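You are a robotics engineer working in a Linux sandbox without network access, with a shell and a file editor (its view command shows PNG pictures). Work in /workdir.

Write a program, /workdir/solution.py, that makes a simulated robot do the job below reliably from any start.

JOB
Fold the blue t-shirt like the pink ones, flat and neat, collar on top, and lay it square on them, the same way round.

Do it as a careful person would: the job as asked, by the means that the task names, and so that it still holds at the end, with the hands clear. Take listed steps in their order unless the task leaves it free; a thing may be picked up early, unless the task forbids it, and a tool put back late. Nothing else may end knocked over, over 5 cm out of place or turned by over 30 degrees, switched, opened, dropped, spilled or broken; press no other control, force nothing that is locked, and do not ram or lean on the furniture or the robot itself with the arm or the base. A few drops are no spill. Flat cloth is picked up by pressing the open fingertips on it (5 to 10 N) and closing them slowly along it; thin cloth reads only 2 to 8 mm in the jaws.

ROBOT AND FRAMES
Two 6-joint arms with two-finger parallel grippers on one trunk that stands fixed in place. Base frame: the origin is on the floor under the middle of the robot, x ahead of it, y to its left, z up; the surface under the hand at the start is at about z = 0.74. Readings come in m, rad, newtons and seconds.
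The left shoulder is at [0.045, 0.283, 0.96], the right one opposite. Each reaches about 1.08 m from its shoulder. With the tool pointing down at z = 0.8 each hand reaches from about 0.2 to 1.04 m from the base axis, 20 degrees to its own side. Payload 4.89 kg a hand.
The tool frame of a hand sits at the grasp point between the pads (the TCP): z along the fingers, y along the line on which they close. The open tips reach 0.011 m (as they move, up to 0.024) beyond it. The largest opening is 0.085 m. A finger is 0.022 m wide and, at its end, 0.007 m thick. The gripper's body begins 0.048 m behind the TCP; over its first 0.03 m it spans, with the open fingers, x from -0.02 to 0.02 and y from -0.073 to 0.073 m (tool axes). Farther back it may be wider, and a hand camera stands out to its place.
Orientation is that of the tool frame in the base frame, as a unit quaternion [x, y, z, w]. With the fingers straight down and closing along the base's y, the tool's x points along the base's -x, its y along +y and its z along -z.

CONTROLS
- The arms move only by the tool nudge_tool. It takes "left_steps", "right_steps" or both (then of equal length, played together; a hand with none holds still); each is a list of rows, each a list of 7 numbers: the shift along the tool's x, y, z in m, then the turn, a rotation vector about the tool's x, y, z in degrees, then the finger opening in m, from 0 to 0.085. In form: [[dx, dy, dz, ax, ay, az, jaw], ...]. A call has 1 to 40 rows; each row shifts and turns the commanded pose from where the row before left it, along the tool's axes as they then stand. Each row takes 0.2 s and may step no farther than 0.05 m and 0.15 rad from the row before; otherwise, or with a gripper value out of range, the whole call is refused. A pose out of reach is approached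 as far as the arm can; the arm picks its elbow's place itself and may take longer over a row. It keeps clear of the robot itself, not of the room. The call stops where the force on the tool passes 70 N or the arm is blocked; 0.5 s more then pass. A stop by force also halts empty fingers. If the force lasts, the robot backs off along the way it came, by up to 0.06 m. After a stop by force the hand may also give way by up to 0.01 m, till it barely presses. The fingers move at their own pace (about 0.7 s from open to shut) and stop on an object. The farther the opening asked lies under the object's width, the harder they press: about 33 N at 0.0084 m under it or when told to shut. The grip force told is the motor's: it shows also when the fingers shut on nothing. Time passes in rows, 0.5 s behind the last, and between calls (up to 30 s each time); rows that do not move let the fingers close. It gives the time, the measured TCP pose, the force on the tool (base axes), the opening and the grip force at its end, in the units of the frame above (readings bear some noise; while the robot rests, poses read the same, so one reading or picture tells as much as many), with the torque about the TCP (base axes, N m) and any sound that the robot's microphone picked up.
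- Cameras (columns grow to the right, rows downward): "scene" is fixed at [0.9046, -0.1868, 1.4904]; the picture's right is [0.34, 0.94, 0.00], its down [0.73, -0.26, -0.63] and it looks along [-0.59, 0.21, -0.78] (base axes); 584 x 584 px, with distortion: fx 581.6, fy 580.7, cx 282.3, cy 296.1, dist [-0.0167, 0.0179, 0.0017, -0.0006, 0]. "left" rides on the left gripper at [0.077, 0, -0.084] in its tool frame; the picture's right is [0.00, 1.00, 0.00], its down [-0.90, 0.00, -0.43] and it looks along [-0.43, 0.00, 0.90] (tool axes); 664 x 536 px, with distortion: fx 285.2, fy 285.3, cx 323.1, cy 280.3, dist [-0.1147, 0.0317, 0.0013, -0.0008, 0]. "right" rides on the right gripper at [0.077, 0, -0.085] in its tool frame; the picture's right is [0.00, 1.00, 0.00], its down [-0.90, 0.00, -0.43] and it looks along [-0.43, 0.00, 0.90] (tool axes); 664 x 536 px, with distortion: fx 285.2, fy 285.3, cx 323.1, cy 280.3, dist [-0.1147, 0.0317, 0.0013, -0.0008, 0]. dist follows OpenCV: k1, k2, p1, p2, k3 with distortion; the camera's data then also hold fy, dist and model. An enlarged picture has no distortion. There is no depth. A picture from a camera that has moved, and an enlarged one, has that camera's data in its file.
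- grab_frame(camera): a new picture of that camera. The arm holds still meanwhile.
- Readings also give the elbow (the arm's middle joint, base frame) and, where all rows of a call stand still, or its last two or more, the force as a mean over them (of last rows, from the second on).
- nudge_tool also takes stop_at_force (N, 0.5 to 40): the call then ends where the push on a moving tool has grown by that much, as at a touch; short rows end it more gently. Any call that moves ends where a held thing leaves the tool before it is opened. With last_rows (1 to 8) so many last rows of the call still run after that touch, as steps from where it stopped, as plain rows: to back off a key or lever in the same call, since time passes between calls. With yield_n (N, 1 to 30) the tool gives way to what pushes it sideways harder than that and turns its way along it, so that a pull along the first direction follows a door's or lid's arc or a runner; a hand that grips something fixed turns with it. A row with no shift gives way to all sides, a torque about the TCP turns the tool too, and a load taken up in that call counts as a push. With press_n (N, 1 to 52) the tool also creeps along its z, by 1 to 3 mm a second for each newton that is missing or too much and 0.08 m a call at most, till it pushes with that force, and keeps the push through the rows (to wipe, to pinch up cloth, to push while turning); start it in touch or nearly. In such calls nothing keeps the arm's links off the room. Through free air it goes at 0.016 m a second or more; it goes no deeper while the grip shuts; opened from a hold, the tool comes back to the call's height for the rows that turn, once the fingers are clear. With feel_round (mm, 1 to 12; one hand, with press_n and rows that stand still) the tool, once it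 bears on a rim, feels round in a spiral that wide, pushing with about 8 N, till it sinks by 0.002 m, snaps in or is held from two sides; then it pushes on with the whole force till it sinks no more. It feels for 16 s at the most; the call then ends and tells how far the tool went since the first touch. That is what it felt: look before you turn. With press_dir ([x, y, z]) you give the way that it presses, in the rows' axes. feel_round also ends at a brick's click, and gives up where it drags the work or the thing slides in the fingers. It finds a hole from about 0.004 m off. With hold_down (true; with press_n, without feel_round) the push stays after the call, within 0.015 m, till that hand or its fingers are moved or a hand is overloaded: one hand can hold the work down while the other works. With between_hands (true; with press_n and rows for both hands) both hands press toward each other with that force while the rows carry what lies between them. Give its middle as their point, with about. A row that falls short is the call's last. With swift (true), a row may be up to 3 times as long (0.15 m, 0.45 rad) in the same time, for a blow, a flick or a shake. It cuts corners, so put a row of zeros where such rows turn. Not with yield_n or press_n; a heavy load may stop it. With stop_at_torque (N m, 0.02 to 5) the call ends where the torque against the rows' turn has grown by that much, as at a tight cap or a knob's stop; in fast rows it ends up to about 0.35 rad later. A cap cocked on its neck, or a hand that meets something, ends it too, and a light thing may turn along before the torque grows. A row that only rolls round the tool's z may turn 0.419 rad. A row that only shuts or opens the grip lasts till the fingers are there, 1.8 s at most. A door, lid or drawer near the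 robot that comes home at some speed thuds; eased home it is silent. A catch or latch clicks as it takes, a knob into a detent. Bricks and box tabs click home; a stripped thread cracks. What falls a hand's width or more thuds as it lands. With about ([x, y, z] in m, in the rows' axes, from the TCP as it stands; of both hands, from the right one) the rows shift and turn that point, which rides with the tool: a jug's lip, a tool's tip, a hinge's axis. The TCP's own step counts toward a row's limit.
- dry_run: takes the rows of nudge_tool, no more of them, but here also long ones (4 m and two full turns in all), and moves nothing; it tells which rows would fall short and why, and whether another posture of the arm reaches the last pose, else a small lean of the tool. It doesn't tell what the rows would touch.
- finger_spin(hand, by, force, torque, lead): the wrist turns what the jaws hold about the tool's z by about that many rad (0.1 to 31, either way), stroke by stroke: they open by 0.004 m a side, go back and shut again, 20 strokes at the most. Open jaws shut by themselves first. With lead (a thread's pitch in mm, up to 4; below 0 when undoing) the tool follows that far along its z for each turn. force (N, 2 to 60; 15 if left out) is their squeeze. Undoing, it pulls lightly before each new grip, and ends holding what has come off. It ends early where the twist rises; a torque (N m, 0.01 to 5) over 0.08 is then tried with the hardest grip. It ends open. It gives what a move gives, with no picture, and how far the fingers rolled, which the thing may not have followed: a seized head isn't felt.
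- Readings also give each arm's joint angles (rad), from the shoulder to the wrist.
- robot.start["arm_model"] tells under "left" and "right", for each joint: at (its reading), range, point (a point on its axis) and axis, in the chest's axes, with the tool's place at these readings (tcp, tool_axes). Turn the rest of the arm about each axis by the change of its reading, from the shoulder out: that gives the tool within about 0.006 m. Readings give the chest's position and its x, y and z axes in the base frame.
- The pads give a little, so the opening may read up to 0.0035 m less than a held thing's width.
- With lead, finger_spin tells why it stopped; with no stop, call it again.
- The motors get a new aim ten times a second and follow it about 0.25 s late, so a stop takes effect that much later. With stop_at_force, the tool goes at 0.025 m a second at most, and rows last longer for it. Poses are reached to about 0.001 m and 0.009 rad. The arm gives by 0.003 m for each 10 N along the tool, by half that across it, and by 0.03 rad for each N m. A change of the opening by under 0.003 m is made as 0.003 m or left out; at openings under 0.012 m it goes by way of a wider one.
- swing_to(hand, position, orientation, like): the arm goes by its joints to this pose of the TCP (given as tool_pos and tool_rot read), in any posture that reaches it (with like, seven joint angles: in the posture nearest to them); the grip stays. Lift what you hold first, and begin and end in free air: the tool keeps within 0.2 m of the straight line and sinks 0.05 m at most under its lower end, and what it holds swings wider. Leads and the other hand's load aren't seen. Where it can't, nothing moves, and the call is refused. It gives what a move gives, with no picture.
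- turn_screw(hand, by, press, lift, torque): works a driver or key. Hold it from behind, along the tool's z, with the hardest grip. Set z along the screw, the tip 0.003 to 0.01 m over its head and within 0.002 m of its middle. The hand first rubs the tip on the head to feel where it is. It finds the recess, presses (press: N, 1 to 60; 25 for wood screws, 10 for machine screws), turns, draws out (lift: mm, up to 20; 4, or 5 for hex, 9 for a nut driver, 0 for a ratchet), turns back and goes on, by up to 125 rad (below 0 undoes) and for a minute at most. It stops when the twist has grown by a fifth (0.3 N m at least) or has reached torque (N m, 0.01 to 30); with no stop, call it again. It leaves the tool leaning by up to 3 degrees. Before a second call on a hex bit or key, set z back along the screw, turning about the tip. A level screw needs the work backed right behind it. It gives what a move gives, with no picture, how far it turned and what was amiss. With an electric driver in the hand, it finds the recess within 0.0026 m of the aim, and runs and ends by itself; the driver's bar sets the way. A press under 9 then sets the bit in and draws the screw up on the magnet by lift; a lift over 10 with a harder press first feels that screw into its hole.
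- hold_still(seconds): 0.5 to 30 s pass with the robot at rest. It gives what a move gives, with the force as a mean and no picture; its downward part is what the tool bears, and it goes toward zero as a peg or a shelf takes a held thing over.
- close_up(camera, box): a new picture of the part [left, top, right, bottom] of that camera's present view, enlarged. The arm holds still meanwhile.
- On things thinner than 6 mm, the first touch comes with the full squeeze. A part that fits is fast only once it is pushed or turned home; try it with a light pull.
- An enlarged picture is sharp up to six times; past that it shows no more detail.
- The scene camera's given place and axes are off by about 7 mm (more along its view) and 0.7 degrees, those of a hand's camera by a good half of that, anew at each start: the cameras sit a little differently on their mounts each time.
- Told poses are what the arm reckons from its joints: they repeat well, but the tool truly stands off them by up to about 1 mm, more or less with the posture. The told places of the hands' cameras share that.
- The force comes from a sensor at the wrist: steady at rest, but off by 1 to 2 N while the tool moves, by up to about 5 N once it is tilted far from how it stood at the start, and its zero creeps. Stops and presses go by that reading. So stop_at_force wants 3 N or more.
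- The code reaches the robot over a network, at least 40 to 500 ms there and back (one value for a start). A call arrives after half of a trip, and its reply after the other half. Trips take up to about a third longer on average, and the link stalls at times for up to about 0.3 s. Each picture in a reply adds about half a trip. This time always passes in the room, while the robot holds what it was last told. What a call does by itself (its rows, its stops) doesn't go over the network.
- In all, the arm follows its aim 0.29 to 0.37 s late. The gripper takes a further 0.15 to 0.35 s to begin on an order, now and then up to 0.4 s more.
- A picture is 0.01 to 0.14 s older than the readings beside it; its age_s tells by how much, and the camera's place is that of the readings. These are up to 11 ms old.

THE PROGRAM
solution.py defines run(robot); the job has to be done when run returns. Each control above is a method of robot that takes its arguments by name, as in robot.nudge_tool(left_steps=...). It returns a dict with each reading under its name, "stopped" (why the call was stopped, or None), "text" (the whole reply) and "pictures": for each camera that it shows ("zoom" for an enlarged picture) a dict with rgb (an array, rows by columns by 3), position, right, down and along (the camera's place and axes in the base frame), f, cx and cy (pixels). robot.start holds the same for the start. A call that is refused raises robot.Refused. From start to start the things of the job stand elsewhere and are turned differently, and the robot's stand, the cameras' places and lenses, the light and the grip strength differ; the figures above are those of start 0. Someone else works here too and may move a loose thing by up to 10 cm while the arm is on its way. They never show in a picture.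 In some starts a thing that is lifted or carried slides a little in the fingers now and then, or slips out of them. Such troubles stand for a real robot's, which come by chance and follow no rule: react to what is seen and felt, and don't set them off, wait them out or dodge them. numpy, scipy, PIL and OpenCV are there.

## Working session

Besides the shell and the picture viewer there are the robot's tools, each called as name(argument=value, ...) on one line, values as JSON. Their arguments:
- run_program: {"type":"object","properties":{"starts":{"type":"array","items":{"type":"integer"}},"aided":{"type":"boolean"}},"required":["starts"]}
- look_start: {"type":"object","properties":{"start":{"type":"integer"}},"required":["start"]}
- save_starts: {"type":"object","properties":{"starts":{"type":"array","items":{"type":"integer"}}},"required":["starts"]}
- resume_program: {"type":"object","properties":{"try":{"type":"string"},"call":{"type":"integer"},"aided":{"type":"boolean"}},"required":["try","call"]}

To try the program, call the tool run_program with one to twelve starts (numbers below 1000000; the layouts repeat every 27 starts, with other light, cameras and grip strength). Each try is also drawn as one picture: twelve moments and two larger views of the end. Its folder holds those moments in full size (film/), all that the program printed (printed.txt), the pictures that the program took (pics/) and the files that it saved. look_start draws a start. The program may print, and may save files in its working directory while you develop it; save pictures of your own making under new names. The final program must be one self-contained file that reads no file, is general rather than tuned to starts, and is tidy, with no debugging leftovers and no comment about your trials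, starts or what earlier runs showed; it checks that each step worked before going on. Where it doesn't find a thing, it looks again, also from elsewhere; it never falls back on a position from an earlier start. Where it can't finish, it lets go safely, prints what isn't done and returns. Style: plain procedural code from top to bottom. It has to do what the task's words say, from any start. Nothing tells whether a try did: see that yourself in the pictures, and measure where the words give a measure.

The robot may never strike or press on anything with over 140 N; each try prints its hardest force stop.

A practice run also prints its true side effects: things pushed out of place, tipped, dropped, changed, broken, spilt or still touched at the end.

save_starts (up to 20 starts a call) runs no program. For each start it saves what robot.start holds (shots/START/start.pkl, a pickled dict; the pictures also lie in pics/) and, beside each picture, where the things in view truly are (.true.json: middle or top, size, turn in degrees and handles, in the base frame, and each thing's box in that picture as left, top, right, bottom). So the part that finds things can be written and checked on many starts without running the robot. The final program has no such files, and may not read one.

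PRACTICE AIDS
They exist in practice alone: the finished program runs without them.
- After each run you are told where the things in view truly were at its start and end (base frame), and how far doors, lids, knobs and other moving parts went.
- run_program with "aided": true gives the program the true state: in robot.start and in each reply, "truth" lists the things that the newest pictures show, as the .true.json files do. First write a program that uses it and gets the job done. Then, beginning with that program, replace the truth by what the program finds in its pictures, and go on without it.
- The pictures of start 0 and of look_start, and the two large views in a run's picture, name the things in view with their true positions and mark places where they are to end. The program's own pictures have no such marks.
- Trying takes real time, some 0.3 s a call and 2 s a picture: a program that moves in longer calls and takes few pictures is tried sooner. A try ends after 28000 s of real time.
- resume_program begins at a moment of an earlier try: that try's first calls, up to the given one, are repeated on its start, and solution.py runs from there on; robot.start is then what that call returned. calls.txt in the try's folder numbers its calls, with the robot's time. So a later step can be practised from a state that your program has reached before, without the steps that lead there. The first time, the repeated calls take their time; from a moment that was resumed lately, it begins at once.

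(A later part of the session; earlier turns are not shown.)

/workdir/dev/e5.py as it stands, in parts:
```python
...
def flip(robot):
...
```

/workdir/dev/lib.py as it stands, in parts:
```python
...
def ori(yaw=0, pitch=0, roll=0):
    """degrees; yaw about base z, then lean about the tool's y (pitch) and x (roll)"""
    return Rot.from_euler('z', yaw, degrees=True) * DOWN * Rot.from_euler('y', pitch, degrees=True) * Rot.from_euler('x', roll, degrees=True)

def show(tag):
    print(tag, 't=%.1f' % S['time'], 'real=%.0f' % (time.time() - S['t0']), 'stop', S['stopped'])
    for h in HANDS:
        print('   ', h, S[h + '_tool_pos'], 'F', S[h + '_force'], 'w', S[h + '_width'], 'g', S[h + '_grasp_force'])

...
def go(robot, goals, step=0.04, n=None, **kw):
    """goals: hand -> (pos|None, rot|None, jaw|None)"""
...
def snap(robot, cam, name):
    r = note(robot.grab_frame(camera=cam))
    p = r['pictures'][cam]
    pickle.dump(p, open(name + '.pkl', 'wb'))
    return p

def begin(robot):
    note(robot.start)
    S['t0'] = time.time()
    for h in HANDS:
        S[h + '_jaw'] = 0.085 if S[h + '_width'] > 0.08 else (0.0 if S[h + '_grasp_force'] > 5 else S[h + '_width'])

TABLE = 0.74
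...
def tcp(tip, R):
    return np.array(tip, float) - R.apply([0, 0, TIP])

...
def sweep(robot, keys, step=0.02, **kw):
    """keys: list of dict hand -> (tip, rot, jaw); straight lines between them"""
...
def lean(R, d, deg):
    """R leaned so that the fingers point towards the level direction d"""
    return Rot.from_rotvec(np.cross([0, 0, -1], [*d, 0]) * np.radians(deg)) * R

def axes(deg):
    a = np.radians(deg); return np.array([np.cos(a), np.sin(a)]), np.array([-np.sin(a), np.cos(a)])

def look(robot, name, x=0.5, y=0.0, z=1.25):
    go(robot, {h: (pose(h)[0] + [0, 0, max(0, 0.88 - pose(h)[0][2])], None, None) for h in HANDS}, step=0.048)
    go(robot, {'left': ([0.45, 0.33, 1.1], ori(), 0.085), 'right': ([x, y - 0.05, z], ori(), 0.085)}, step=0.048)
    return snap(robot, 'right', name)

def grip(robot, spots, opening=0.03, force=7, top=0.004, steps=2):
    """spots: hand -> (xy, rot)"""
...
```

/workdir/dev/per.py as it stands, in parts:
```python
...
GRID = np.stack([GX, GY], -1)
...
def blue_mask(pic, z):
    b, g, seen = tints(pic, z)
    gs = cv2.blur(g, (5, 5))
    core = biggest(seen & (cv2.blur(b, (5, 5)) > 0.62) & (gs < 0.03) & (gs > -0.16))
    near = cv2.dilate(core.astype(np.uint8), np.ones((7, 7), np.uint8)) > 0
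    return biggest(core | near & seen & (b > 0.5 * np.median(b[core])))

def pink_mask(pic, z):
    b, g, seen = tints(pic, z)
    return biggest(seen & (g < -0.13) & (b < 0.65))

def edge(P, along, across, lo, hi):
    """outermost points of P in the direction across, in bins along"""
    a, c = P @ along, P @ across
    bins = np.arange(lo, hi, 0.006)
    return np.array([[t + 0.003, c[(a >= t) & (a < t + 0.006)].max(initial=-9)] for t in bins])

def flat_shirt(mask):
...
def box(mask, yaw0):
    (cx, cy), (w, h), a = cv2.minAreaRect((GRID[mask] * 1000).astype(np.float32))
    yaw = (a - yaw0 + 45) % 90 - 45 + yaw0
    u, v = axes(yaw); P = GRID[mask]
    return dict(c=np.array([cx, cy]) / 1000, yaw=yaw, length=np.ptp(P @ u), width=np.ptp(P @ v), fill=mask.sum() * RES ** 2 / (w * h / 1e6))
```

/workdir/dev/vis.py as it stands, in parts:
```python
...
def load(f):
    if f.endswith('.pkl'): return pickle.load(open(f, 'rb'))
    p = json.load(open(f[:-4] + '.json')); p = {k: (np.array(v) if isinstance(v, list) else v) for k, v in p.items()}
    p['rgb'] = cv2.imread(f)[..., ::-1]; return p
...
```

View /workdir/dev/m.png

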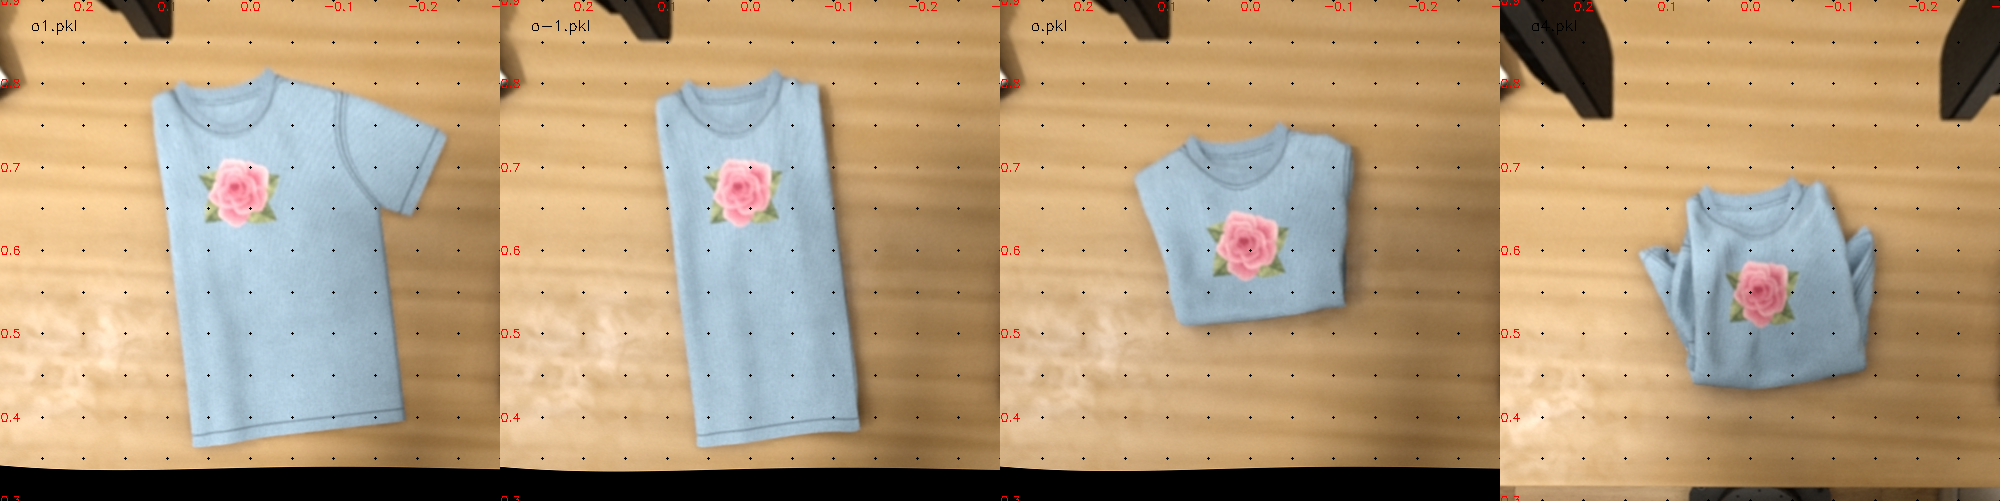

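View /workdir/runs/006_start4/film.png

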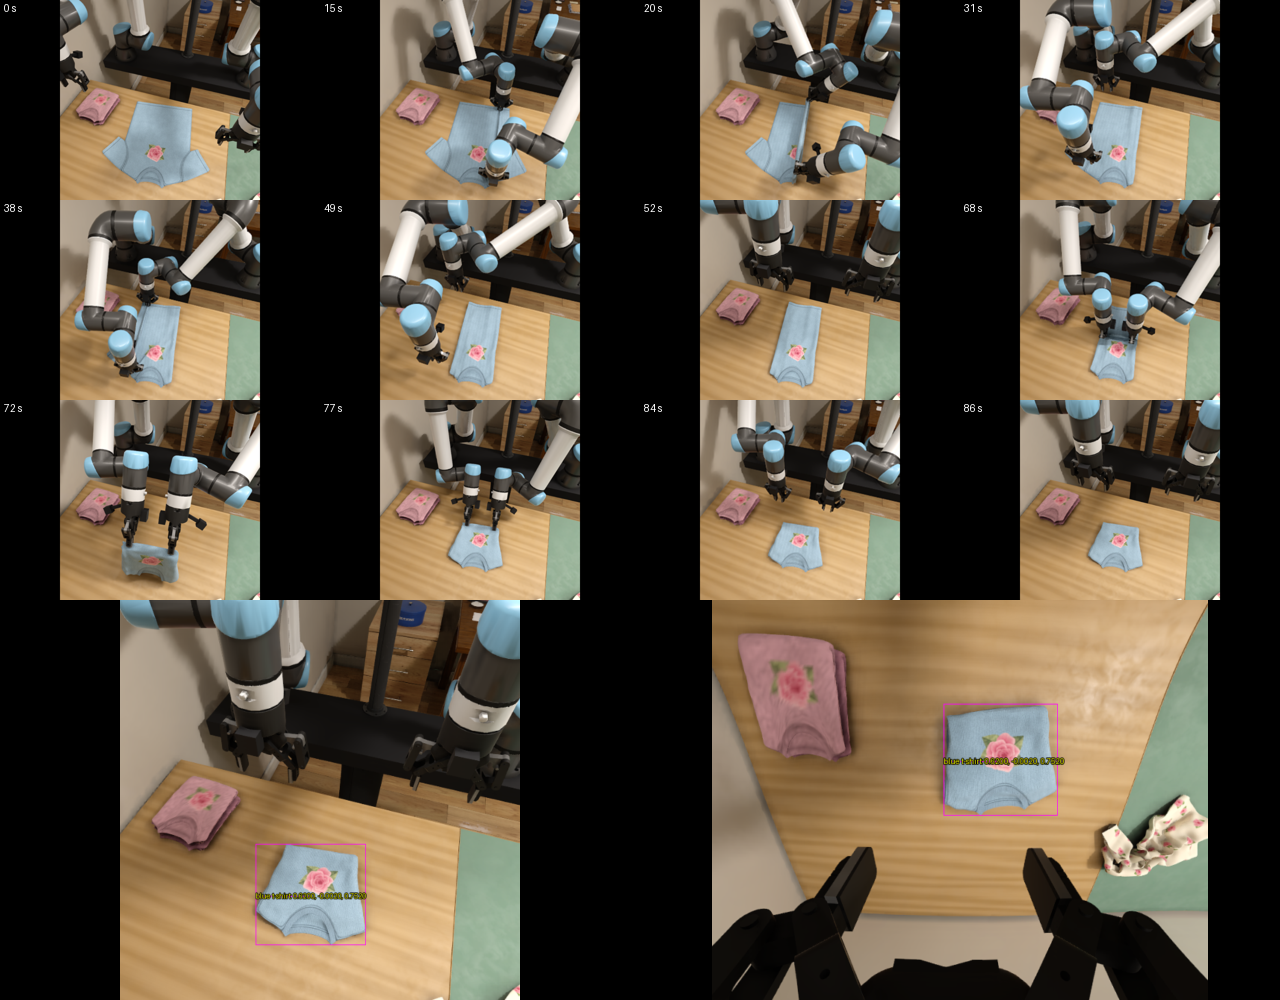

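```bash
cd /workdir
python3 -c "
import pickle,pprint
d=pickle.load(open('shots/4/start.pkl','rb'))
print(d.keys()); pprint.pprint(d['arm_model'],width=200); print(d['text'][:3000])"
```

```text
dict_keys(['stopped', 'text', 'time', 'left_tool_pos', 'left_tool_rot', 'left_force', 'left_moment', 'left_width', 'left_grasp_force', 'left_joint angles', 'left_elbow', 'right_tool_pos', 'right_tool_rot', 'right_force', 'right_moment', 'right_width', 'right_grasp_force', 'right_joint angles', 'right_elbow', 'chest position', 'chest axes', 'pictures', 'arm_model'])
{'left': {'at': [-0.0096, 0.28711, 0.0, 1.68442, 1.97205, 1.57045, -0.00873],
          'axis': [[0.0, 0.0, -1.0], [-0.0096, 1.0, 0.0], [0.0, 0.0, 0.0], [-0.0096, 1.0, 0.0], [0.0096, -1.0, 0.0], [1.0, 0.0096, 0.0005], [-0.0005, 0.0003, 1.0]],
          'point': [[0.06, 0.42, 0.0], [0.0613, 0.282, 0.0], [0.0613, 0.282, 0.0], [0.1804, 0.4141, 0.4076], [0.5413, 0.4176, 0.2547], [0.5425, 0.2906, 0.2547], [0.6426, 0.2915, 0.1547]],
          'range': [[-2.96706, 2.96706], [-1.65806, 1.95477], [0.0, 0.0], [0.03491, 2.86234], [-1.15192, 4.76475], [-2.96706, 2.96706], [-3.05433, 3.05433]],
          'slides': [False, False, False, False, False, False, False],
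          'tcp': [0.6427, 0.2915, 0.0127],
          'tool_axes': [[-1.0, -0.0008, -0.0005], [-0.0008, 1.0, -0.0003], [0.0005, -0.0003, -1.0]]},
 'right': {'at': [-0.12601, 0.15289, 0.0, 1.64131, 1.79612, 1.57376, -0.12776],
           'axis': [[0.0, 0.0, 1.0], [0.1258, 0.9921, 0.0], [0.0, 0.0, 0.0], [0.1258, 0.9921, 0.0], [-0.1258, -0.9921, 0.0], [-0.9921, 0.1258, -0.002], [0.0016, -0.0033, -1.0]],
           'point': [[0.06, -0.42, 0.0], [0.0774, -0.2831, 0.0], [0.0774, -0.2831, 0.0], [0.1251, -0.4212, 0.42], [0.5043, -0.4693, 0.3332], [0.5203, -0.3433, 0.3332], [0.6197, -0.3562, 0.2334]],
           'range': [[-2.96706, 2.96706], [-1.65806, 1.95477], [0.0, 0.0], [0.03491, 2.86234], [-1.15192, 4.76475], [-2.96706, 2.96706], [-3.05433, 3.05433]],
           'slides': [False, False, False, False, False, False, False],
           'tcp': [0.6199, -0.3566, 0.0914],
           'tool_axes': [[-1.0, -0.0016, -0.0016], [-0.0016, 1.0, -0.0033], [0.0016, -0.0033, -1.0]]}}
time: 0.0
left_tool_pos: [0.6426, 0.2914, 0.9728]
left_tool_rot: [-0.001, 1.0, 0.0, 0.0]
left_force: [0.0, 0.0, 0.0]
left_moment: [0.0, 0.0, 0.0]
left_width: 0.0852
left_grasp_force: 0.1
left_joint angles: [-0.009, 0.286, 0.0, 1.684, 1.972, 1.571, -0.009]
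left_elbow: [0.1799, 0.4141, 1.368]
right_tool_pos: [0.62, -0.3565, 1.0512]
right_tool_rot: [-0.001, 1.0, -0.002, 0.001]
right_force: [0.0, 0.0, 0.0]
right_moment: [0.0, 0.0, 0.0]
right_width: 0.0852
right_grasp_force: 0.0
right_joint angles: [-0.126, 0.154, 0.0, 1.641, 1.796, 1.574, -0.127]
right_elbow: [0.125, -0.421, 1.38]
chest position: [0.0001, 0.0003, 0.96]
chest axes: [[1.0, 0.0004, 0.0], [-0.0004, 1.0, 0.0], [0.0, 0.0, 1.0]]
```

```bash
cd /workdir; python3 dev/kin.py; ls runs/009_start4 runs/009_start4/film
```

```text
(np.float64(0.4773088416949809), array([ 0.43292596, -0.41764464,  1.2579    ]), array([ 0.01245508,  0.99992243, -0.        ]), array([ 0.5345, -0.2919,  1.2579])) (np.float64(0.49494680294245896), array([0.42262424, 0.3732342 , 1.2936    ]), array([-0.10889426, -0.99405334,  0.        ]), array([0.5082, 0.2361, 1.2936]))
0 pile [ 0.577 -0.392] wall -0.581 gap 0.189 wall clearance [-0.016  0.06   0.034  0.097] left reach [0.822 0.766]
1 pile [ 0.495 -0.443] wall -0.585 gap 0.142 wall clearance [-0.047  0.078  0.001  0.09 ] left reach [0.814 0.772]
2 pile [ 0.583 -0.486] wall -0.678 gap 0.192 wall clearance [0.001 0.084 0.054 0.116] left reach [0.893 0.85 ]
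3 pile [ 0.545 -0.451] wall -0.625 gap 0.174 wall clearance [-0.016  0.085  0.033  0.099] left reach [0.848 0.8  ]
4 pile [ 0.504 -0.403] wall -0.587 gap 0.184 wall clearance [-0.02   0.085  0.029  0.085] left reach [0.784 0.74 ]
5 pile [ 0.47  -0.381] wall -0.579 gap 0.198 wall clearance [-0.013  0.106  0.036  0.115] left reach [0.749 0.71 ]
6 pile [ 0.536 -0.416] wall -0.587 gap 0.171 wall clearance [-0.033  0.053  0.018  0.068] left reach [0.811 0.766]
7 pile [ 0.538 -0.417] wall -0.590 gap 0.173 wall clearance [-0.026  0.066  0.024  0.08 ] left reach [0.817 0.767]
8 pile [ 0.54  -0.411] wall -0.575 gap 0.164 wall clearance [-0.049  0.013  0.004  0.044] left reach [0.806 0.768]
9 pile [ 0.449 -0.403] wall -0.583 gap 0.180 wall clearance [-0.016  0.153  0.029  0.187] left reach [0.759 0.719]
10 pile [ 0.531 -0.451] wall -0.635 gap 0.184 wall clearance [-0.015  0.055  0.037  0.097] left reach [0.836 0.8  ]
11 pile [ 0.51  -0.353] wall -0.588 gap 0.235 wall clearance [0.016 0.088 0.068 0.101] left reach [0.747 0.698]
12 pile [ 0.5   -0.472] wall -0.626 gap 0.154 wall clearance [-0.033  0.048  0.018  0.104] left reach [0.841 0.807]
13 pile [ 0.502 -0.406] wall -0.582 gap 0.176 wall clearance [-0.025  0.086  0.024  0.081] left reach [0.787 0.741]
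14 pile [ 0.52  -0.418] wall -0.581 gap 0.163 wall clearance [-0.047  0.007  0.005  0.053] left reach [0.804 0.77 ]
15 pile [ 0.622 -0.397] wall -0.588 gap 0.191 wall clearance [-0.038 -0.025  0.02   0.019] left reach [0.837 0.801]
16 pile [ 0.507 -0.389] wall -0.578 gap 0.189 wall clearance [-0.032 -0.032  0.017  0.029] left reach [0.783 0.765]
17 pile [ 0.525 -0.381] wall -0.577 gap 0.196 wall clearance [-0.03  -0.048  0.019  0.009] left reach [0.787 0.772]
18 pile [ 0.538 -0.441] wall -0.586 gap 0.145 wall clearance [-0.053  0.037 -0.002  0.058] left reach [0.832 0.79 ]
19 pile [ 0.542 -0.481] wall -0.632 gap 0.151 wall clearance [-0.032  0.073  0.017  0.094] left reach [0.87  0.825]
20 pile [ 0.582 -0.377] wall -0.601 gap 0.224 wall clearance [-0.002  0.038  0.054  0.071] left reach [0.8   0.758]
21 pile [ 0.525 -0.383] wall -0.595 gap 0.212 wall clearance [0.002 0.082 0.052 0.095] left reach [0.78  0.731]
22 pile [ 0.472 -0.361] wall -0.573 gap 0.212 wall clearance [0.    0.119 0.048 0.088] left reach [0.734 0.687]
23 pile [ 0.625 -0.439] wall -0.580 gap 0.141 wall clearance [-0.069 -0.013 -0.013  0.025] left reach [0.876 0.832]
24 pile [ 0.53  -0.405] wall -0.587 gap 0.182 wall clearance [-0.032  0.029  0.021  0.062] left reach [0.797 0.759]
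25 pile [ 0.371 -0.53 ] wall -0.689 gap 0.159 wall clearance [0.036 0.121 0.089 0.217] left reach [0.851 0.827]
26 pile [ 0.506 -0.532] wall -0.684 gap 0.152 wall clearance [-0.009  0.115  0.04   0.154] left reach [0.896 0.857]
runs/009_start4:
a0.pkl
a1.pkl
a2.pkl
a3.pkl
a4.pkl
calls.txt
film
film.png
pics
printed.txt
s.pkl
solution.py

runs/009_start4/film:
00_0s.png
01_19s.png
02_30s.png
03_36s.png
04_48s.png
05_51s.png
06_72s.png
07_75s.png
08_86s.png
09_94s.png
10_104s.png
11_104s.png
```

```bash
cd /workdir; cat > dev/arm.py <<'E'
import numpy as np, pickle, json
from scipy.spatial.transform import Rotation as Rot
M = pickle.load(open('/workdir/shots/4/start.pkl', 'rb'))['arm_model']
J = [0, 1, 3, 4, 5, 6]
def rod(a, t):
    K = np.array([[0, -a[2], a[1]], [a[2], 0, -a[0]], [-a[1], a[0], 0]])
    return np.eye(3) + np.sin(t) * K + (1 - np.cos(t)) * K @ K
A = {}
for h in M:
    ax = np.array(M[h]['axis'])[J]; ax /= np.linalg.norm(ax, axis=1)[:, None]
    A[h] = dict(at=np.array(M[h]['at'])[J], ax=ax, pt=np.array(M[h]['point'])[J] + [0, 0, 0.96], tcp=np.array(M[h]['tcp']) + [0, 0, 0.96],
                R=Rot.from_matrix(np.array(M[h]['tool_axes']).T).as_matrix(), rng=np.array(M[h]['range'])[J])
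def fk(h, q):
    a = A[h]; R = np.eye(3); t = np.zeros(3); P = []; X = []
    for i in range(6):
        p = R @ a['pt'][i] + t; x = R @ a['ax'][i]; P.append(p); X.append(x)
        Q = rod(x, q[i] - a['at'][i]); R = Q @ R; t = Q @ (t - p) + p
    return R @ a['tcp'] + t, R @ a['R'], np.array(P), np.array(X)
def ik(h, p, R, q):
    q = q.copy(); R = R.as_matrix()
    for it in range(40):
        t, Q, P, X = fk(h, q)
        e = np.r_[p - t, 0.3 * Rot.from_matrix(R @ Q.T).as_rotvec()]
        if np.linalg.norm(e) < 2e-4: break
        Jm = np.vstack([np.cross(X, t - P).T, 0.3 * X.T])
        dq = Jm.T @ np.linalg.solve(Jm @ Jm.T + 1e-5 * np.eye(6), e)
        q = np.clip(q + dq / max(1, np.abs(dq).max() / 0.3), A[h]['rng'][:, 0], A[h]['rng'][:, 1])
    return q, np.linalg.norm(e)
def caps(h, q):
    t, R, P, X = fk(h, q)
    n = P[4] - P[3]; n /= np.linalg.norm(n)
    z = R[:, 2]; W = t - 0.242 * z; w = (W - P[4]) / 0.1
    T = lambda *v: t + R @ np.array(v)
    return dict(upper=(P[1], P[2] + 0.131 * n, 0.05), elbow=(P[2] + 0.02 * n, P[2] + 0.14 * n, 0.058), fore=(P[2], P[3], 0.04),
                w1=(P[3] - 0.02 * n, P[3] + 0.12 * n, 0.04), w2=(P[4] - 0.01 * w, P[4] + 0.11 * w, 0.04), w3=(W - 0.02 * z, W + 0.15 * z, 0.04),
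                body=(T(0, -0.04, -0.06), T(0, 0.04, -0.06), 0.022), cam=(T(0.04, 0, -0.1), T(0.08, 0, -0.09), 0.022), fing=(T(0, 0, -0.05), T(0, 0, 0.012), 0.012))
TS = np.linspace(0, 1, 13)[:, None]
def dist(c, d):
    p = c[0] + TS * (c[1] - c[0]); e = d[1] - d[0]
    s = np.clip((p - d[0]) @ e / (e @ e), 0, 1)
    return np.linalg.norm(p - d[0] - s[:, None] * e, axis=1).min() - c[2] - d[2]
def clear(q):
    C = {h: caps(h, q[h]) for h in q}
    between = min((dist(C['left'][a], C['right'][b]), a, b) for a in C['left'] for b in C['right'])
    own = min((dist(C[h][a], C[h][b]), h, a, b) for h in C for a in ('w3', 'body', 'cam') for b in ('fore', 'upper'))
    own2 = min((dist(C[h][a], C[h][b]), h, a, b) for h in C for a in ('body', 'cam') for b in ('w1',))
    wall = min((min(c[0][1], c[1][1]) - c[2], h, k) for h in C for k, c in C[h].items())
    return between, min(own, own2), wall
WALL = [-.581,-.585,-.678,-.625,-.587,-.579,-.587,-.59,-.575,-.583,-.635,-.588,-.626,-.582,-.581,-.588,-.578,-.577,-.586,-.632,-.601,-.595,-.573,-.58,-.587,-.689,-.684]
def layout(s):
    T = json.load(open(f'/workdir/shots/{s}/pics/000_right.true.json'))['things']
    p = max([t for t in T if 'pink' in t['name']], key=lambda t: t['centre'][2])
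    return np.array(p['centre'][:2]), p['yaw'] + 90, WALL[s]
E
cat > dev/k1.py <<'E'
import sys; sys.path.insert(0,'dev')
from arm import *
exec(open('dev/lib.py').read())
def test(s, Ls, verbose=False, flip=(0,0), spread=(0,0)):
    c, yaw, wall = layout(s); u, v = axes(yaw)
    q = {h: A[h]['at'].copy() for h in A}
    U = {'left': -0.09, 'right': 0.07}
    out = []
    for (vv, zz), L in zip([(0.0635, 0.36), (-0.0945, 0.19), (0.0945, 0.015)], Ls):
        err = 0
        for i, h in enumerate(('left', 'right')):
            R = lean(lean(ori(yaw + flip[i]), u, spread[i]), -v, L)
            q[h], e = ik(h, tcp([*(c + u * U[h] + v * vv), 0.782 + zz], R), R, q[h]); err = max(err, e)
        b, o, w = clear(q)
        out.append((err, b[0], o[0], w[0] - wall, q['left'][2], q['right'][2]))
        if verbose: print(s, 'err %.3f' % err, b, o, w[0] - wall, w[1:], np.round(q['left'], 2), np.round(q['right'], 2))
    return np.array(out)
if __name__ == '__main__':
    np.set_printoptions(precision=3, suppress=True, linewidth=200)
    test(4, (55, 55, 45), True)
    for L in (30, 40, 50, 60):
      for sp in ((0, 0), (15, 0), (25, 0), (25, 10)):
        r = np.array([test(s, (L, L, L), spread=sp) for s in range(27)])
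        print(L, sp, 'err', r[..., 0].max(0), 'between', r[..., 1].min(0), 'own', r[..., 2].min(0), 'wall', r[..., 3].min(0), 'elbow', r[..., 4].min(0))
E
time python3 dev/k1.py
```

```text
4 err 0.000 (np.float64(0.0017055946385115955), 'w2', 'w2') (np.float64(0.0492895141688968), 'right', 'w3', 'fore') 0.16564332150300343 ('right', 'fore') [0.75 0.46 1.39 2.58 0.87 0.94] [0.28 0.28 1.36 1.17 2.44 0.58]
4 err 0.000 (np.float64(-0.032752219123128264), 'w2', 'w2') (np.float64(0.037898353896852206), 'right', 'cam', 'w1') 0.08195061272138027 ('right', 'fing') [0.91 0.94 1.05 2.8  0.98 1.08] [0.   0.26 1.95 2.08 2.53 0.15]
4 err 0.000 (np.float64(-0.007785234902948343), 'w2', 'w2') (np.float64(0.05835760455232775), 'right', 'w3', 'fore') 0.19974019698149853 ('right', 'fore') [0.75 0.84 1.65 3.04 0.98 0.83] [0.28 0.6  1.8  2.06 2.29 0.5 ]
30 (0, 0) err [0.111 0.536 0.   ] between [-0.035 -0.051 -0.036] own [0.061 0.06  0.063] wall [0.118 0.008 0.154] elbow [0.035 0.035 1.044]
30 (15, 0) err [0.    0.396 0.   ] between [-0.038 -0.027 -0.014] own [0.061 0.06  0.063] wall [0.118 0.008 0.154] elbow [0.497 0.035 1.165]
30 (25, 0) err [0.    0.301 0.   ] between [-0.058 -0.011 -0.046] own [0.061 0.06  0.063] wall [0.118 0.008 0.154] elbow [0.47  0.035 1.143]
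30 (25, 10) err [0.    0.301 0.   ] between [-0.055 -0.035 -0.052] own [0.065 0.065 0.065] wall [0.11  0.011 0.156] elbow [0.47  0.035 1.143]
40 (0, 0) err [0.    0.367 0.   ] between [-0.035 -0.054 -0.034] own [0.045 0.042 0.047] wall [0.117 0.037 0.172] elbow [0.563 0.035 1.16 ]
40 (15, 0) err [0.    0.235 0.   ] between [-0.023 -0.05  -0.006] own [0.045 0.042 0.047] wall [0.117 0.037 0.172] elbow [0.789 0.035 1.264]
40 (25, 0) err [0.   0.37 0.  ] between [-0.032 -0.031 -0.028] own [0.045 0.042 0.047] wall [0.117 0.023 0.172] elbow [0.774 0.035 1.244]
40 (25, 10) err [0.   0.37 0.  ] between [-0.041 -0.062 -0.034] own [0.047 0.047 0.047] wall [0.107 0.023 0.174] elbow [0.774 0.035 1.244]
50 (0, 0) err [0.    0.078 0.   ] between [-0.033 -0.069 -0.031] own [0.026 0.021 0.031] wall [0.119 0.038 0.189] elbow [0.813 0.035 1.227]
50 (15, 0) err [0.    0.058 0.   ] between [-0.014 -0.049 -0.004] own [0.026 0.021 0.031] wall [0.119 0.038 0.189] elbow [0.976 0.035 1.32 ]
50 (25, 0) err [0.    0.025 0.   ] between [-0.013 -0.028 -0.028] own [0.026 0.021 0.031] wall [0.119 0.03  0.189] elbow [0.962 0.035 1.3  ]
50 (25, 10) err [0.    0.025 0.   ] between [-0.036 -0.061 -0.033] own [0.025 0.025 0.025] wall [0.107 0.03  0.191] elbow [0.962 0.035 1.3  ]
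60 (0, 0) err [0.    0.052 0.   ] between [-0.03  -0.063 -0.03 ] own [ 0.006 -0.002  0.013] wall [0.124 0.039 0.204] elbow [0.964 0.128 1.241]
60 (15, 0) err [0. 0. 0.] between [-0.013 -0.052 -0.008] own [ 0.006 -0.002  0.013] wall [0.124 0.039 0.204] elbow [1.1   0.275 1.33 ]
60 (25, 0) err [0.    0.021 0.   ] between [-0.004 -0.026 -0.015] own [ 0.006 -0.002  0.013] wall [0.124 0.036 0.198] elbow [1.084 0.035 1.311]
60 (25, 10) err [0.    0.021 0.   ] between [-0.037 -0.06  -0.038] own [-0.    -0.     0.001] wall [0.113 0.036 0.198] elbow [1.084 0.035 1.311]
real	0m10.003s
user	0m10.008s
sys	0m0.133s
```

```bash
cd /workdir; cat > dev/k2.py <<'E'
import sys, itertools; sys.path.insert(0,'dev')
from arm import *
exec(open('dev/lib.py').read())
np.set_printoptions(precision=3, suppress=True, linewidth=200)
U = {'left': -0.095, 'right': 0.075}
def table(s, vv, zz, h, Ls, Ss, flip):
    c, yaw, wall = layout(s); u, v = axes(yaw); out = {}
    q0 = A[h]['at'].copy()
    if h == 'left': q0 = np.array([0.7, 0.5, 1.4, 2.4, 1.1, 0.8])
    if flip: q0[5] += -np.pi if q0[5] > 0 or h == 'right' else np.pi
    for L in Ls:
        for Sp in Ss:
            R = lean(lean(ori(yaw + flip), u, Sp), -v, L)
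            q, e = ik(h, tcp([*(c + u * U[h] + v * vv), 0.782 + zz], R), R, q0)
            C = caps(h, q)
            own = min(dist(C[a], C[b]) for a in ('w3', 'body', 'cam') for b in ('fore', 'upper'))
            own = min(own, min(dist(C[a], C['w1']) for a in ('body', 'cam')))
            w = min(min(k[0][1], k[1][1]) - k[2] for k in C.values()) - wall
            out[L, Sp] = C, (-1 if e > 0.002 else min(own, w, (q[2] - 0.2) / 4))
    return out
LAY = [1, 2, 4, 9, 15, 16, 17, 23, 25, 26]
for vv, zz in [(0.0635, 0.36), (-0.06, 0.19), (0.0945, 0.015)]:
    TL = [table(s, vv, zz, 'left', (40, 50, 60, 70, 80), (0, 10, 20, 30), 0) for s in LAY]
    TR = [table(s, vv, zz, 'right', (20, 30, 40, 50), (-20, -10, 0, 10), 180) for s in LAY]
    res = []
    for a in TL[0]:
        for b in TR[0]:
            solo = min(min(l[a][1], r[b][1]) for l, r in zip(TL, TR))
            if solo < 0: continue
            bt = min((dist(l[a][0][i], r[b][0][j]), i, j, s) for l, r, s in zip(TL, TR, LAY) for i in ('fore', 'w1', 'w2', 'w3', 'body') for j in ('fore', 'w1', 'w2', 'w3', 'body'))
            res.append((round(min(solo, bt[0]), 3), a, b, round(solo, 3), round(bt[0], 3), bt[1:]))
    print(vv, zz); [print('  ', *r) for r in sorted(res, reverse=True)[:14]]
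E
time python3 dev/k2.py
```

```text
0.0635 0.36
   0.039 (80, 30) (50, -20) 0.039 0.039 ('body', 'fore', 23)
   0.039 (80, 20) (50, -20) 0.039 0.044 ('body', 'fore', 23)
   0.039 (80, 10) (50, -20) 0.039 0.048 ('body', 'fore', 23)
   0.039 (80, 0) (50, -20) 0.039 0.051 ('body', 'fore', 23)
   0.035 (70, 0) (50, -20) 0.039 0.035 ('body', 'fore', 23)
   0.032 (70, 10) (50, -20) 0.039 0.032 ('body', 'fore', 23)
   0.029 (70, 20) (50, -20) 0.039 0.029 ('body', 'fore', 23)
   0.025 (70, 30) (50, -20) 0.039 0.025 ('body', 'fore', 23)
   0.019 (60, 0) (50, -20) 0.039 0.019 ('body', 'fore', 23)
   0.017 (60, 10) (50, -20) 0.039 0.017 ('body', 'fore', 23)
   0.014 (60, 20) (50, -20) 0.039 0.014 ('body', 'fore', 23)
   0.011 (60, 30) (50, -20) 0.039 0.011 ('body', 'fore', 23)
   0.005 (50, 0) (50, -20) 0.039 0.005 ('body', 'fore', 23)
   0.002 (50, 10) (50, -20) 0.039 0.002 ('body', 'fore', 23)
-0.06 0.19
0.0945 0.015
   0.059 (60, 0) (40, -20) 0.059 0.107 ('w2', 'w2', 17)
   0.059 (50, 30) (40, -20) 0.059 0.117 ('fore', 'w2', 17)
   0.059 (50, 20) (40, -20) 0.059 0.1 ('fore', 'w2', 17)
   0.059 (50, 10) (40, -20) 0.059 0.086 ('fore', 'w2', 17)
   0.059 (50, 0) (40, -20) 0.059 0.08 ('fore', 'w2', 17)
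   0.059 (40, 30) (40, -20) 0.059 0.095 ('w1', 'w2', 17)
   0.059 (40, 20) (40, -20) 0.059 0.065 ('w1', 'w2', 17)
   0.058 (60, 30) (40, -20) 0.058 0.135 ('fore', 'w2', 17)
   0.058 (60, 20) (40, -20) 0.058 0.121 ('fore', 'w2', 17)
   0.058 (60, 10) (40, -20) 0.058 0.111 ('fore', 'w2', 17)
   0.051 (60, 30) (50, -20) 0.051 0.114 ('fore', 'w2', 17)
   0.051 (60, 20) (50, -20) 0.051 0.097 ('fore', 'w2', 17)
   0.051 (60, 10) (50, -20) 0.051 0.083 ('fore', 'w2', 17)
   0.051 (60, 0) (50, -20) 0.051 0.076 ('fore', 'w2', 17)
real	0m6.660s
user	0m6.653s
sys	0m0.095s
```

```bash
cd /workdir; cat > dev/k3.py <<'E'
src=open('dev/k2.py').read().split("LAY =")[0]; exec(src)
LAY = [1, 2, 4, 9, 15, 16, 17, 19, 23, 25, 26]
vv, zz = -0.06, 0.19
TL = [table(s, vv, zz, 'left', (40, 50, 60, 70, 80), (0, 10, 20, 30), 0) for s in LAY]
TR = [table(s, vv, zz, 'right', (20, 30, 40, 50), (-30,-20, -10, 0, 10), 180) for s in LAY]
print(LAY)
for T in TL,TR:
  for a in T[0]: print(a, np.array([t[a][1] for t in T]))
for a in [(60,10),(70,10),(70,20),(80,10),(80,30)]:
  for b in [(30,-20),(40,-20),(40,-30),(50,-20),(50,-30)]:
    print(a,b,np.array([min(dist(l[a][0][i], r[b][0][j]) for i in ('fore', 'w1', 'w2', 'w3', 'body') for j in ('fore', 'w1', 'w2', 'w3', 'body')) for l,r in zip(TL,TR)]))
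E
python3 dev/k3.py
```

```text
[1, 2, 4, 9, 15, 16, 17, 19, 23, 25, 26]
(40, 0) [ 0.077 -1.     0.076  0.078  0.078  0.082  0.082  0.062  0.045  0.016 -1.   ]
(40, 10) [ 0.079  0.05   0.079  0.081  0.081  0.079  0.077  0.078  0.078 -0.003 -0.006]
(40, 20) [ 0.082  0.081  0.081  0.081  0.081  0.061  0.059  0.081  0.081 -1.     0.039]
(40, 30) [ 0.08   0.081  0.081  0.078  0.078  0.044  0.041  0.081  0.082 -1.     0.048]
(50, 0) [0.075 0.066 0.074 0.076 0.077 0.082 0.082 0.074 0.074 0.078 0.042]
(50, 10) [0.078 0.077 0.077 0.079 0.08  0.08  0.08  0.076 0.076 0.077 0.078]
(50, 20) [0.081 0.079 0.08  0.082 0.082 0.07  0.068 0.079 0.079 0.059 0.081]
(50, 30) [ 0.081  0.082  0.082  0.079  0.079  0.05   0.047  0.082  0.082 -0.021  0.081]
(60, 0) [0.074 0.073 0.073 0.074 0.076 0.081 0.082 0.072 0.072 0.079 0.074]
(60, 10) [0.076 0.075 0.075 0.076 0.079 0.08  0.08  0.075 0.075 0.079 0.077]
(60, 20) [0.078 0.078 0.076 0.078 0.082 0.074 0.073 0.078 0.077 0.077 0.08 ]
(60, 30) [0.081 0.081 0.078 0.08  0.08  0.055 0.053 0.08  0.08  0.041 0.082]
(70, 0) [0.071 0.071 0.069 0.069 0.073 0.076 0.077 0.071 0.071 0.079 0.073]
(70, 10) [0.071 0.074 0.069 0.069 0.075 0.08  0.08  0.073 0.073 0.079 0.075]
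(70, 20) [0.072 0.075 0.069 0.071 0.077 0.074 0.073 0.074 0.074 0.078 0.077]
(70, 30) [0.075 0.077 0.071 0.075 0.081 0.059 0.056 0.075 0.075 0.049 0.08 ]
(80, 0) [0.064 0.07  0.061 0.06  0.067 0.069 0.071 0.068 0.069 0.074 0.064]
(80, 10) [0.064 0.069 0.06  0.061 0.068 0.074 0.076 0.067 0.068 0.078 0.071]
(80, 20) [0.065 0.07  0.061 0.063 0.071 0.074 0.073 0.068 0.068 0.078 0.073]
(80, 30) [0.068 0.072 0.064 0.068 0.075 0.062 0.058 0.069 0.069 0.021 0.076]
(20, -30) [-1.    -1.     0.016 -1.    -1.    -1.    -1.    -1.    -1.    -1.    -1.   ]
(20, -20) [-1 -1 -1 -1 -1 -1 -1 -1 -1 -1 -1]
(20, -10) [-1 -1 -1 -1 -1 -1 -1 -1 -1 -1 -1]
(20, 0) [-1 -1 -1 -1 -1 -1 -1 -1 -1 -1 -1]
(20, 10) [-1 -1 -1 -1 -1 -1 -1 -1 -1 -1 -1]
(30, -30) [ 0.014  0.058  0.046  0.061 -1.    -1.    -1.     0.012  0.005 -1.    -1.   ]
(30, -20) [ 0.027  0.069  0.058  0.068 -1.    -1.    -1.     0.029  0.019 -1.    -1.   ]
(30, -10) [-1.    -1.     0.068 -1.    -1.    -1.    -1.    -1.    -1.    -1.    -1.   ]
(30, 0) [-1 -1 -1 -1 -1 -1 -1 -1 -1 -1 -1]
(30, 10) [-1 -1 -1 -1 -1 -1 -1 -1 -1 -1 -1]
(40, -30) [ 0.04   0.063  0.066  0.064  0.06  -1.    -1.     0.038  0.033 -1.     0.06 ]
(40, -20) [ 0.055  0.061  0.063  0.061  0.059 -1.    -1.     0.057  0.049 -1.     0.059]
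(40, -10) [ 0.06   0.06   0.061  0.06  -1.    -1.    -1.     0.06   0.06  -1.    -1.   ]
(40, 0) [-1.   -1.    0.06 -1.   -1.   -1.   -1.   -1.   -1.   -1.   -1.  ]
(40, 10) [-1 -1 -1 -1 -1 -1 -1 -1 -1 -1 -1]
(50, -30) [ 0.057  0.057  0.06   0.058  0.053  0.047  0.046  0.058  0.058 -1.     0.053]
(50, -20) [ 0.054  0.053  0.056  0.054  0.05  -1.    -1.     0.054  0.055 -1.     0.05 ]
(50, -10) [ 0.051  0.05   0.052  0.051 -1.    -1.    -1.     0.051  0.051 -1.    -1.   ]
(50, 0) [-1.    -1.     0.05  -1.    -1.    -1.    -1.    -1.     0.049 -1.    -1.   ]
(50, 10) [-1 -1 -1 -1 -1 -1 -1 -1 -1 -1 -1]
(60, 10) (30, -20) [0.157 0.154 0.157 0.157 0.14  0.116 0.109 0.157 0.151 0.105 0.152]
(60, 10) (40, -20) [0.152 0.14  0.153 0.153 0.118 0.094 0.086 0.148 0.136 0.086 0.135]
(60, 10) (40, -30) [0.166 0.143 0.17  0.172 0.119 0.111 0.103 0.156 0.129 0.113 0.147]
(60, 10) (50, -20) [0.139 0.123 0.148 0.145 0.096 0.073 0.065 0.134 0.12  0.068 0.116]
(60, 10) (50, -30) [0.155 0.128 0.159 0.165 0.1   0.096 0.088 0.144 0.113 0.101 0.131]
(70, 10) (30, -20) [0.16  0.16  0.16  0.16  0.151 0.145 0.142 0.16  0.16  0.134 0.163]
(70, 10) (40, -20) [0.157 0.151 0.157 0.157 0.136 0.128 0.124 0.157 0.147 0.117 0.149]
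(70, 10) (40, -30) [0.173 0.154 0.173 0.173 0.139 0.156 0.147 0.167 0.141 0.156 0.165]
(70, 10) (50, -20) [0.151 0.136 0.153 0.153 0.123 0.111 0.104 0.146 0.131 0.104 0.137]
(70, 10) (50, -30) [0.166 0.14  0.17  0.172 0.128 0.14  0.131 0.155 0.124 0.143 0.155]
(70, 20) (30, -20) [0.179 0.17  0.179 0.179 0.156 0.153 0.151 0.178 0.167 0.144 0.168]
(70, 20) (40, -20) [0.169 0.156 0.176 0.173 0.142 0.139 0.135 0.164 0.151 0.128 0.156]
(70, 20) (40, -30) [0.182 0.158 0.187 0.19  0.144 0.165 0.158 0.172 0.144 0.167 0.171]
(70, 20) (50, -20) [0.158 0.143 0.165 0.164 0.129 0.126 0.121 0.152 0.136 0.116 0.145]
(70, 20) (50, -30) [0.172 0.145 0.175 0.182 0.133 0.154 0.146 0.16  0.127 0.16  0.162]
(80, 10) (30, -20) [0.162 0.162 0.162 0.163 0.164 0.156 0.153 0.162 0.162 0.145 0.167]
(80, 10) (40, -20) [0.16  0.16  0.16  0.16  0.148 0.138 0.133 0.16  0.16  0.126 0.16 ]
(80, 10) (40, -30) [0.173 0.167 0.173 0.173 0.151 0.165 0.162 0.173 0.155 0.165 0.173]
(80, 10) (50, -20) [0.157 0.148 0.157 0.157 0.133 0.121 0.116 0.157 0.143 0.11  0.147]
(80, 10) (50, -30) [0.173 0.153 0.173 0.173 0.139 0.155 0.152 0.167 0.137 0.156 0.166]
(80, 30) (30, -20) [0.194 0.186 0.194 0.194 0.171 0.17  0.168 0.194 0.182 0.162 0.185]
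(80, 30) (40, -20) [0.186 0.172 0.192 0.19  0.158 0.156 0.153 0.181 0.167 0.146 0.173]
(80, 30) (40, -30) [0.199 0.174 0.204 0.207 0.159 0.181 0.178 0.188 0.158 0.184 0.187]
(80, 30) (50, -20) [0.175 0.159 0.182 0.181 0.145 0.144 0.139 0.169 0.151 0.133 0.161]
(80, 30) (50, -30) [0.189 0.161 0.192 0.199 0.148 0.173 0.17  0.176 0.142 0.177 0.179]
```

```bash
cd /workdir; cat > dev/e7a.py <<'E'
SG = {'left': 1, 'right': -1}
def halved(mask, yaw):
    P = GRID[mask]
    for _ in range(2):
        u, v = axes(yaw); mid = (P @ v).mean()
        E = edge(P, v, -u, mid - 0.12, mid + 0.12)
        yaw += np.degrees(np.polyfit(*E.T, 1)[0])
    u, v = axes(yaw); mid = (P @ v).mean()
    u0 = -np.median(edge(P, v, -u, mid - 0.12, mid + 0.12)[:, 1])
    L, R = (np.median(edge(P, u, s * v, u0 + 0.008, u0 + 0.026)[:, 1]) for s in (1, -1))
    o = u0 * u + (L - R) / 2 * v
    return dict(o=o, yaw=yaw, half=(L + R) / 2, length=(P @ u).max() - u0)

def step1(robot):
    f = flat_shirt(blue_mask(look(robot, 'a0'), 0.744)); f.pop('UV'); print(f)
    hem, yaw = f['hem'], f['yaw']; u, v = axes(yaw)
    F = 0.215; H = 0.138
    R = {h: ori(yaw - 90 * s) for h, s in SG.items()}
    go(robot, {h: ([*(hem + u * F + v * s * H), 0.92], R[h], 0.035) for h, s in SG.items()}, step=0.048)
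    grip(robot, {h: (hem + u * F + v * s * H, R[h]) for h, s in SG.items()}, opening=0.035)
    def key(uu, z, l, jaw=0, half=H - 0.002):
        return {h: ([*(hem + u * uu + v * s * half), TABLE + z], lean(R[h], u, l), jaw) for h, s in SG.items()}
    sweep(robot, [key(F + 0.01, 0.025, 0), key(F + 0.13, 0.235, 35)], step=0.025)
    show('top'); snap(robot, 'scene', 's')
    sweep(robot, [key(F + 0.11, 0.215, 35), key(F, 0.105, 35), key(F - 0.095, 0.012, 40)], step=0.022)
    show('down'); snap(robot, 'scene', 's')
    sweep(robot, [key(F - 0.095, 0.013, 40, 0.022), key(F - 0.135, 0.05, 40, 0.022), key(F - 0.135, 0.12, 30, 0.022)])
    return yaw

def step2(robot, yaw=7):
    pic = look(robot, 'a1', 0.52, -0.1, 1.22)
    f = halved(blue_mask(pic, 0.748), yaw); print(f)
    p = box(pink_mask(pic, 0.778), 0); print(p)
    V = 0.1; U = {'left': 0.022, 'right': 0.187}; SP = {'left': 5, 'right': -14}
    def key(o, yaw, vv, z, ll, lr, jaw=0, sp=SP):
        u, v = axes(yaw)
        return {h: ([*(o + u * U[h] + v * vv), z], lean(lean(ori(yaw), u, sp[h]), -v, l), jaw) for h, l in (('left', ll), ('right', lr))}
    o, yaw = f['o'], f['yaw']
    k = key(o, yaw, V, 0.9, 0, 0, 0.035)
    sweep(robot, [k], step=0.045)
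    grip(robot, {h: (k[h][0][:2], k[h][1]) for h in k}, opening=0.035, top=0.008)
    pyaw = p['yaw']; pu, pv = axes(pyaw); po = p['c'] - pu * f['length'] / 2
    T = 0.782; S2 = {'left': 10, 'right': -20}
    sweep(robot, [key(o, yaw, V - 0.01, TABLE + 0.03, 0, 0), key(o, yaw, V - 0.13, TABLE + 0.17, 45, 25, 0, S2), key(po, pyaw, 0.16, T + 0.37, 72, 45, 0, S2)], step=0.028)
    show('top'); snap(robot, 'scene', 's')
    sweep(robot, [key(po, pyaw, 0.07, T + 0.355, 72, 45, 0, S2)], step=0.018)
    show('over'); snap(robot, 'scene', 's')
    sweep(robot, [key(po, pyaw, -0.085, T + 0.195, 70, 42, 0, S2)], step=0.02)
    show('right'); snap(robot, 'scene', 's'); snap(robot, 'right', 's')
    sweep(robot, [key(po, pyaw, 0.0, T + 0.115, 60, 40, 0, S2)], step=0.02)
    snap(robot, 'scene', 's')
    sweep(robot, [key(po, pyaw, 0.09, T + 0.025, 50, 40)], step=0.02)
    show('down'); snap(robot, 'scene', 's'); snap(robot, 'left', 's')
    sweep(robot, [key(po, pyaw, 0.09, T + 0.025, 50, 40, 0.026)] * 2 + [key(po, pyaw, 0.135, T + 0.06, 50, 40, 0.026), key(po, pyaw, 0.2, T + 0.15, 50, 30, 0.026)])
    go(robot, {'left': ([0.45, 0.1, 1.05], ori(), 0.085)}, step=0.048)
    go(robot, {'right': ([p['c'][0] + 0.02, p['c'][1] + 0.08, 1.1], ori(), 0.085)}, step=0.048)
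    pic = snap(robot, 'right', 'a2'); snap(robot, 'scene', 's')
    print(box(blue_mask(pic, 0.8), pyaw))
    show('end')
E
cat > dev/e7.py <<'E'
def run(robot):
    begin(robot)
    step2(robot, step1(robot))
E
cat dev/lib.py dev/per.py dev/e7a.py dev/e7.py > solution.py
cat > dev/mock.py <<'E'
import sys, os, pickle, numpy as np, runpy
sys.path.insert(0,'/workdir/dev')
import arm
from scipy.spatial.transform import Rotation as Rot
class Mock:
    class Refused(Exception): pass
    def __init__(s, pics, start=4):
        s.start=pickle.load(open(f'/workdir/shots/{start}/start.pkl','rb')); s.st={k:v for k,v in s.start.items()}
        s.pics=[pickle.load(open(p,'rb')) for p in pics]; s.n=0; s.calls=0; s.wall=arm.WALL[start%27]
        s.q={h:np.array(s.start[h+'_joint angles'])[arm.J] for h in ('left','right')}
    def nudge_tool(s, **kw):
        s.calls+=1; hs=[h for h in s.q if kw.get(h+'_steps')]; n=len(kw[hs[0]+'_steps']); assert 1<=n<=40
        cur={h:(np.array(s.st[h+'_tool_pos']),Rot.from_quat(s.st[h+'_tool_rot'])) for h in hs}; err=(0,); B=O=W=(9,); el=9; dq=0
        for i in range(n):
            for h in hs:
                r=kw[h+'_steps'][i]; p,R=cur[h]
                assert np.linalg.norm(r[:3])<=0.05 and np.radians(np.linalg.norm(r[3:6]))<=0.15 and 0<=r[6]<=0.085,(h,r)
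                cur[h]=p+R.apply(r[:3]),R*Rot.from_rotvec(r[3:6],degrees=True)
                q,e=arm.ik(h,*cur[h],s.q[h]); dq=max(dq,np.abs(q-s.q[h]).max()); s.q[h]=q; err=max(err,(e,h,i)); el=min(el,q[2]); s.st[h+'_width']=max(r[6],0.006)
            b,o,w=arm.clear(s.q); B=min(B,b); O=min(O,o); W=min(W,w)
        if err[0]>0.002 or B[0]<0.035 or O[0]<0.025 or W[0]-s.wall<0.025 or el<0.3 or dq>0.3: print('  !! call',s.calls,'err %.3f'%err[0],err[1:],'between %.3f'%B[0],B[1:],'own %.3f'%O[0],O[1:],'wall %.3f'%(W[0]-s.wall),W[1:],'elbow %.2f dq %.2f'%(el,dq))
        for h in hs: s.st[h+'_tool_pos']=list(np.round(cur[h][0],4)); s.st[h+'_tool_rot']=list(cur[h][1].as_quat())
        s.st['time']+=0.2*n+0.6
        return dict(s.st)
    def grab_frame(s,camera):
        if camera!='scene': p=s.pics[min(s.n,len(s.pics)-1)]; s.n+=1
        else: p=s.start['pictures']['scene']
        return dict(s.st,pictures={camera:p})
if __name__=='__main__':
    m=Mock([os.path.abspath(p) for p in sys.argv[1:]]); os.makedirs('/tmp/mk',exist_ok=True); os.chdir('/tmp/mk')
    runpy.run_path('/workdir/solution.py')['run'](m); print('mock time',m.st['time'],m.calls)
E
python3 dev/mock.py runs/009_start4/a0.pkl runs/006_start4/o.pkl | grep -v '^    '
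```

```text
{'hem': array([ 0.37133231, -0.03987932]), 'yaw': np.float64(7.789679926321509), 'half': np.float64(0.16659477815079937), 'length': np.float64(0.44807311376032305), 'tips': array([[ 0.33484597,  0.25888418],
pressed t=10.0 real=0 stop None
shut t=11.0 real=0 stop None
top t=13.8 real=0 stop None
down t=17.8 real=1 stop None
{'o': array([ 0.51798627, -0.01541407]), 'yaw': np.float64(10.311256060313616), 'half': np.float64(0.104335026232584), 'length': np.float64(0.23210720656206563)}
{'c': array([ 0.50244559, -0.39454453]), 'yaw': -5.710594177246094, 'length': np.float64(0.21831116048547822), 'width': np.float64(0.19642034051683285), 'fill': np.float64(0.9302074649384872)}
pressed t=30.4 real=1 stop None
shut t=31.4 real=1 stop None
  !! call 18 err 0.130 ('right', 7) between 0.046 ('cam', 'elbow') own 0.069 ('left', 'w3', 'fore') wall 0.212 ('right', 'fore') elbow 0.03 dq 0.35
top t=36.2 real=1 stop None
over t=38.0 real=1 stop None
right t=41.0 real=1 stop None
down t=44.8 real=1 stop None
{'c': array([ 0.61840527, -0.01257794]), 'yaw': 8.47114372253418, 'length': np.float64(0.20476271209934693), 'width': np.float64(0.2341828830075527), 'fill': np.float64(0.8321667686677684)}
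end t=51.2 real=2 stop None
mock time 51.199999999999996 25
```

```bash
cd /workdir; python3 - <<'E'
s=open('dev/e7a.py').read()
s=s.replace("key(F + 0.13, 0.235, 35)","key(F + 0.09, 0.235, 35)").replace("key(F + 0.11, 0.215, 35), key(F, 0.105, 35), key(F - 0.095, 0.012, 40)","key(F + 0.07, 0.215, 35), key(F - 0.04, 0.105, 35), key(F - 0.135, 0.012, 40)")
s=s.replace("key(F - 0.095, 0.013, 40, 0.022), key(F - 0.135, 0.05, 40, 0.022), key(F - 0.135, 0.12, 30, 0.022)","key(F - 0.135, 0.013, 40, 0.022), key(F - 0.17, 0.05, 40, 0.022), key(F - 0.16, 0.12, 25, 0.022)")
s=s.replace("key(o, yaw, V - 0.13, TABLE + 0.17, 45, 25, 0, S2)","key(o, yaw, V - 0.16, TABLE + 0.2, 45, 10)")
open('dev/e7a.py','w').write(s)
E
cat dev/lib.py dev/per.py dev/e7a.py dev/e7.py > solution.py; python3 dev/mock.py runs/009_start4/a0.pkl runs/006_start4/o.pkl | grep  '!!'
```

```text
(no output)
```

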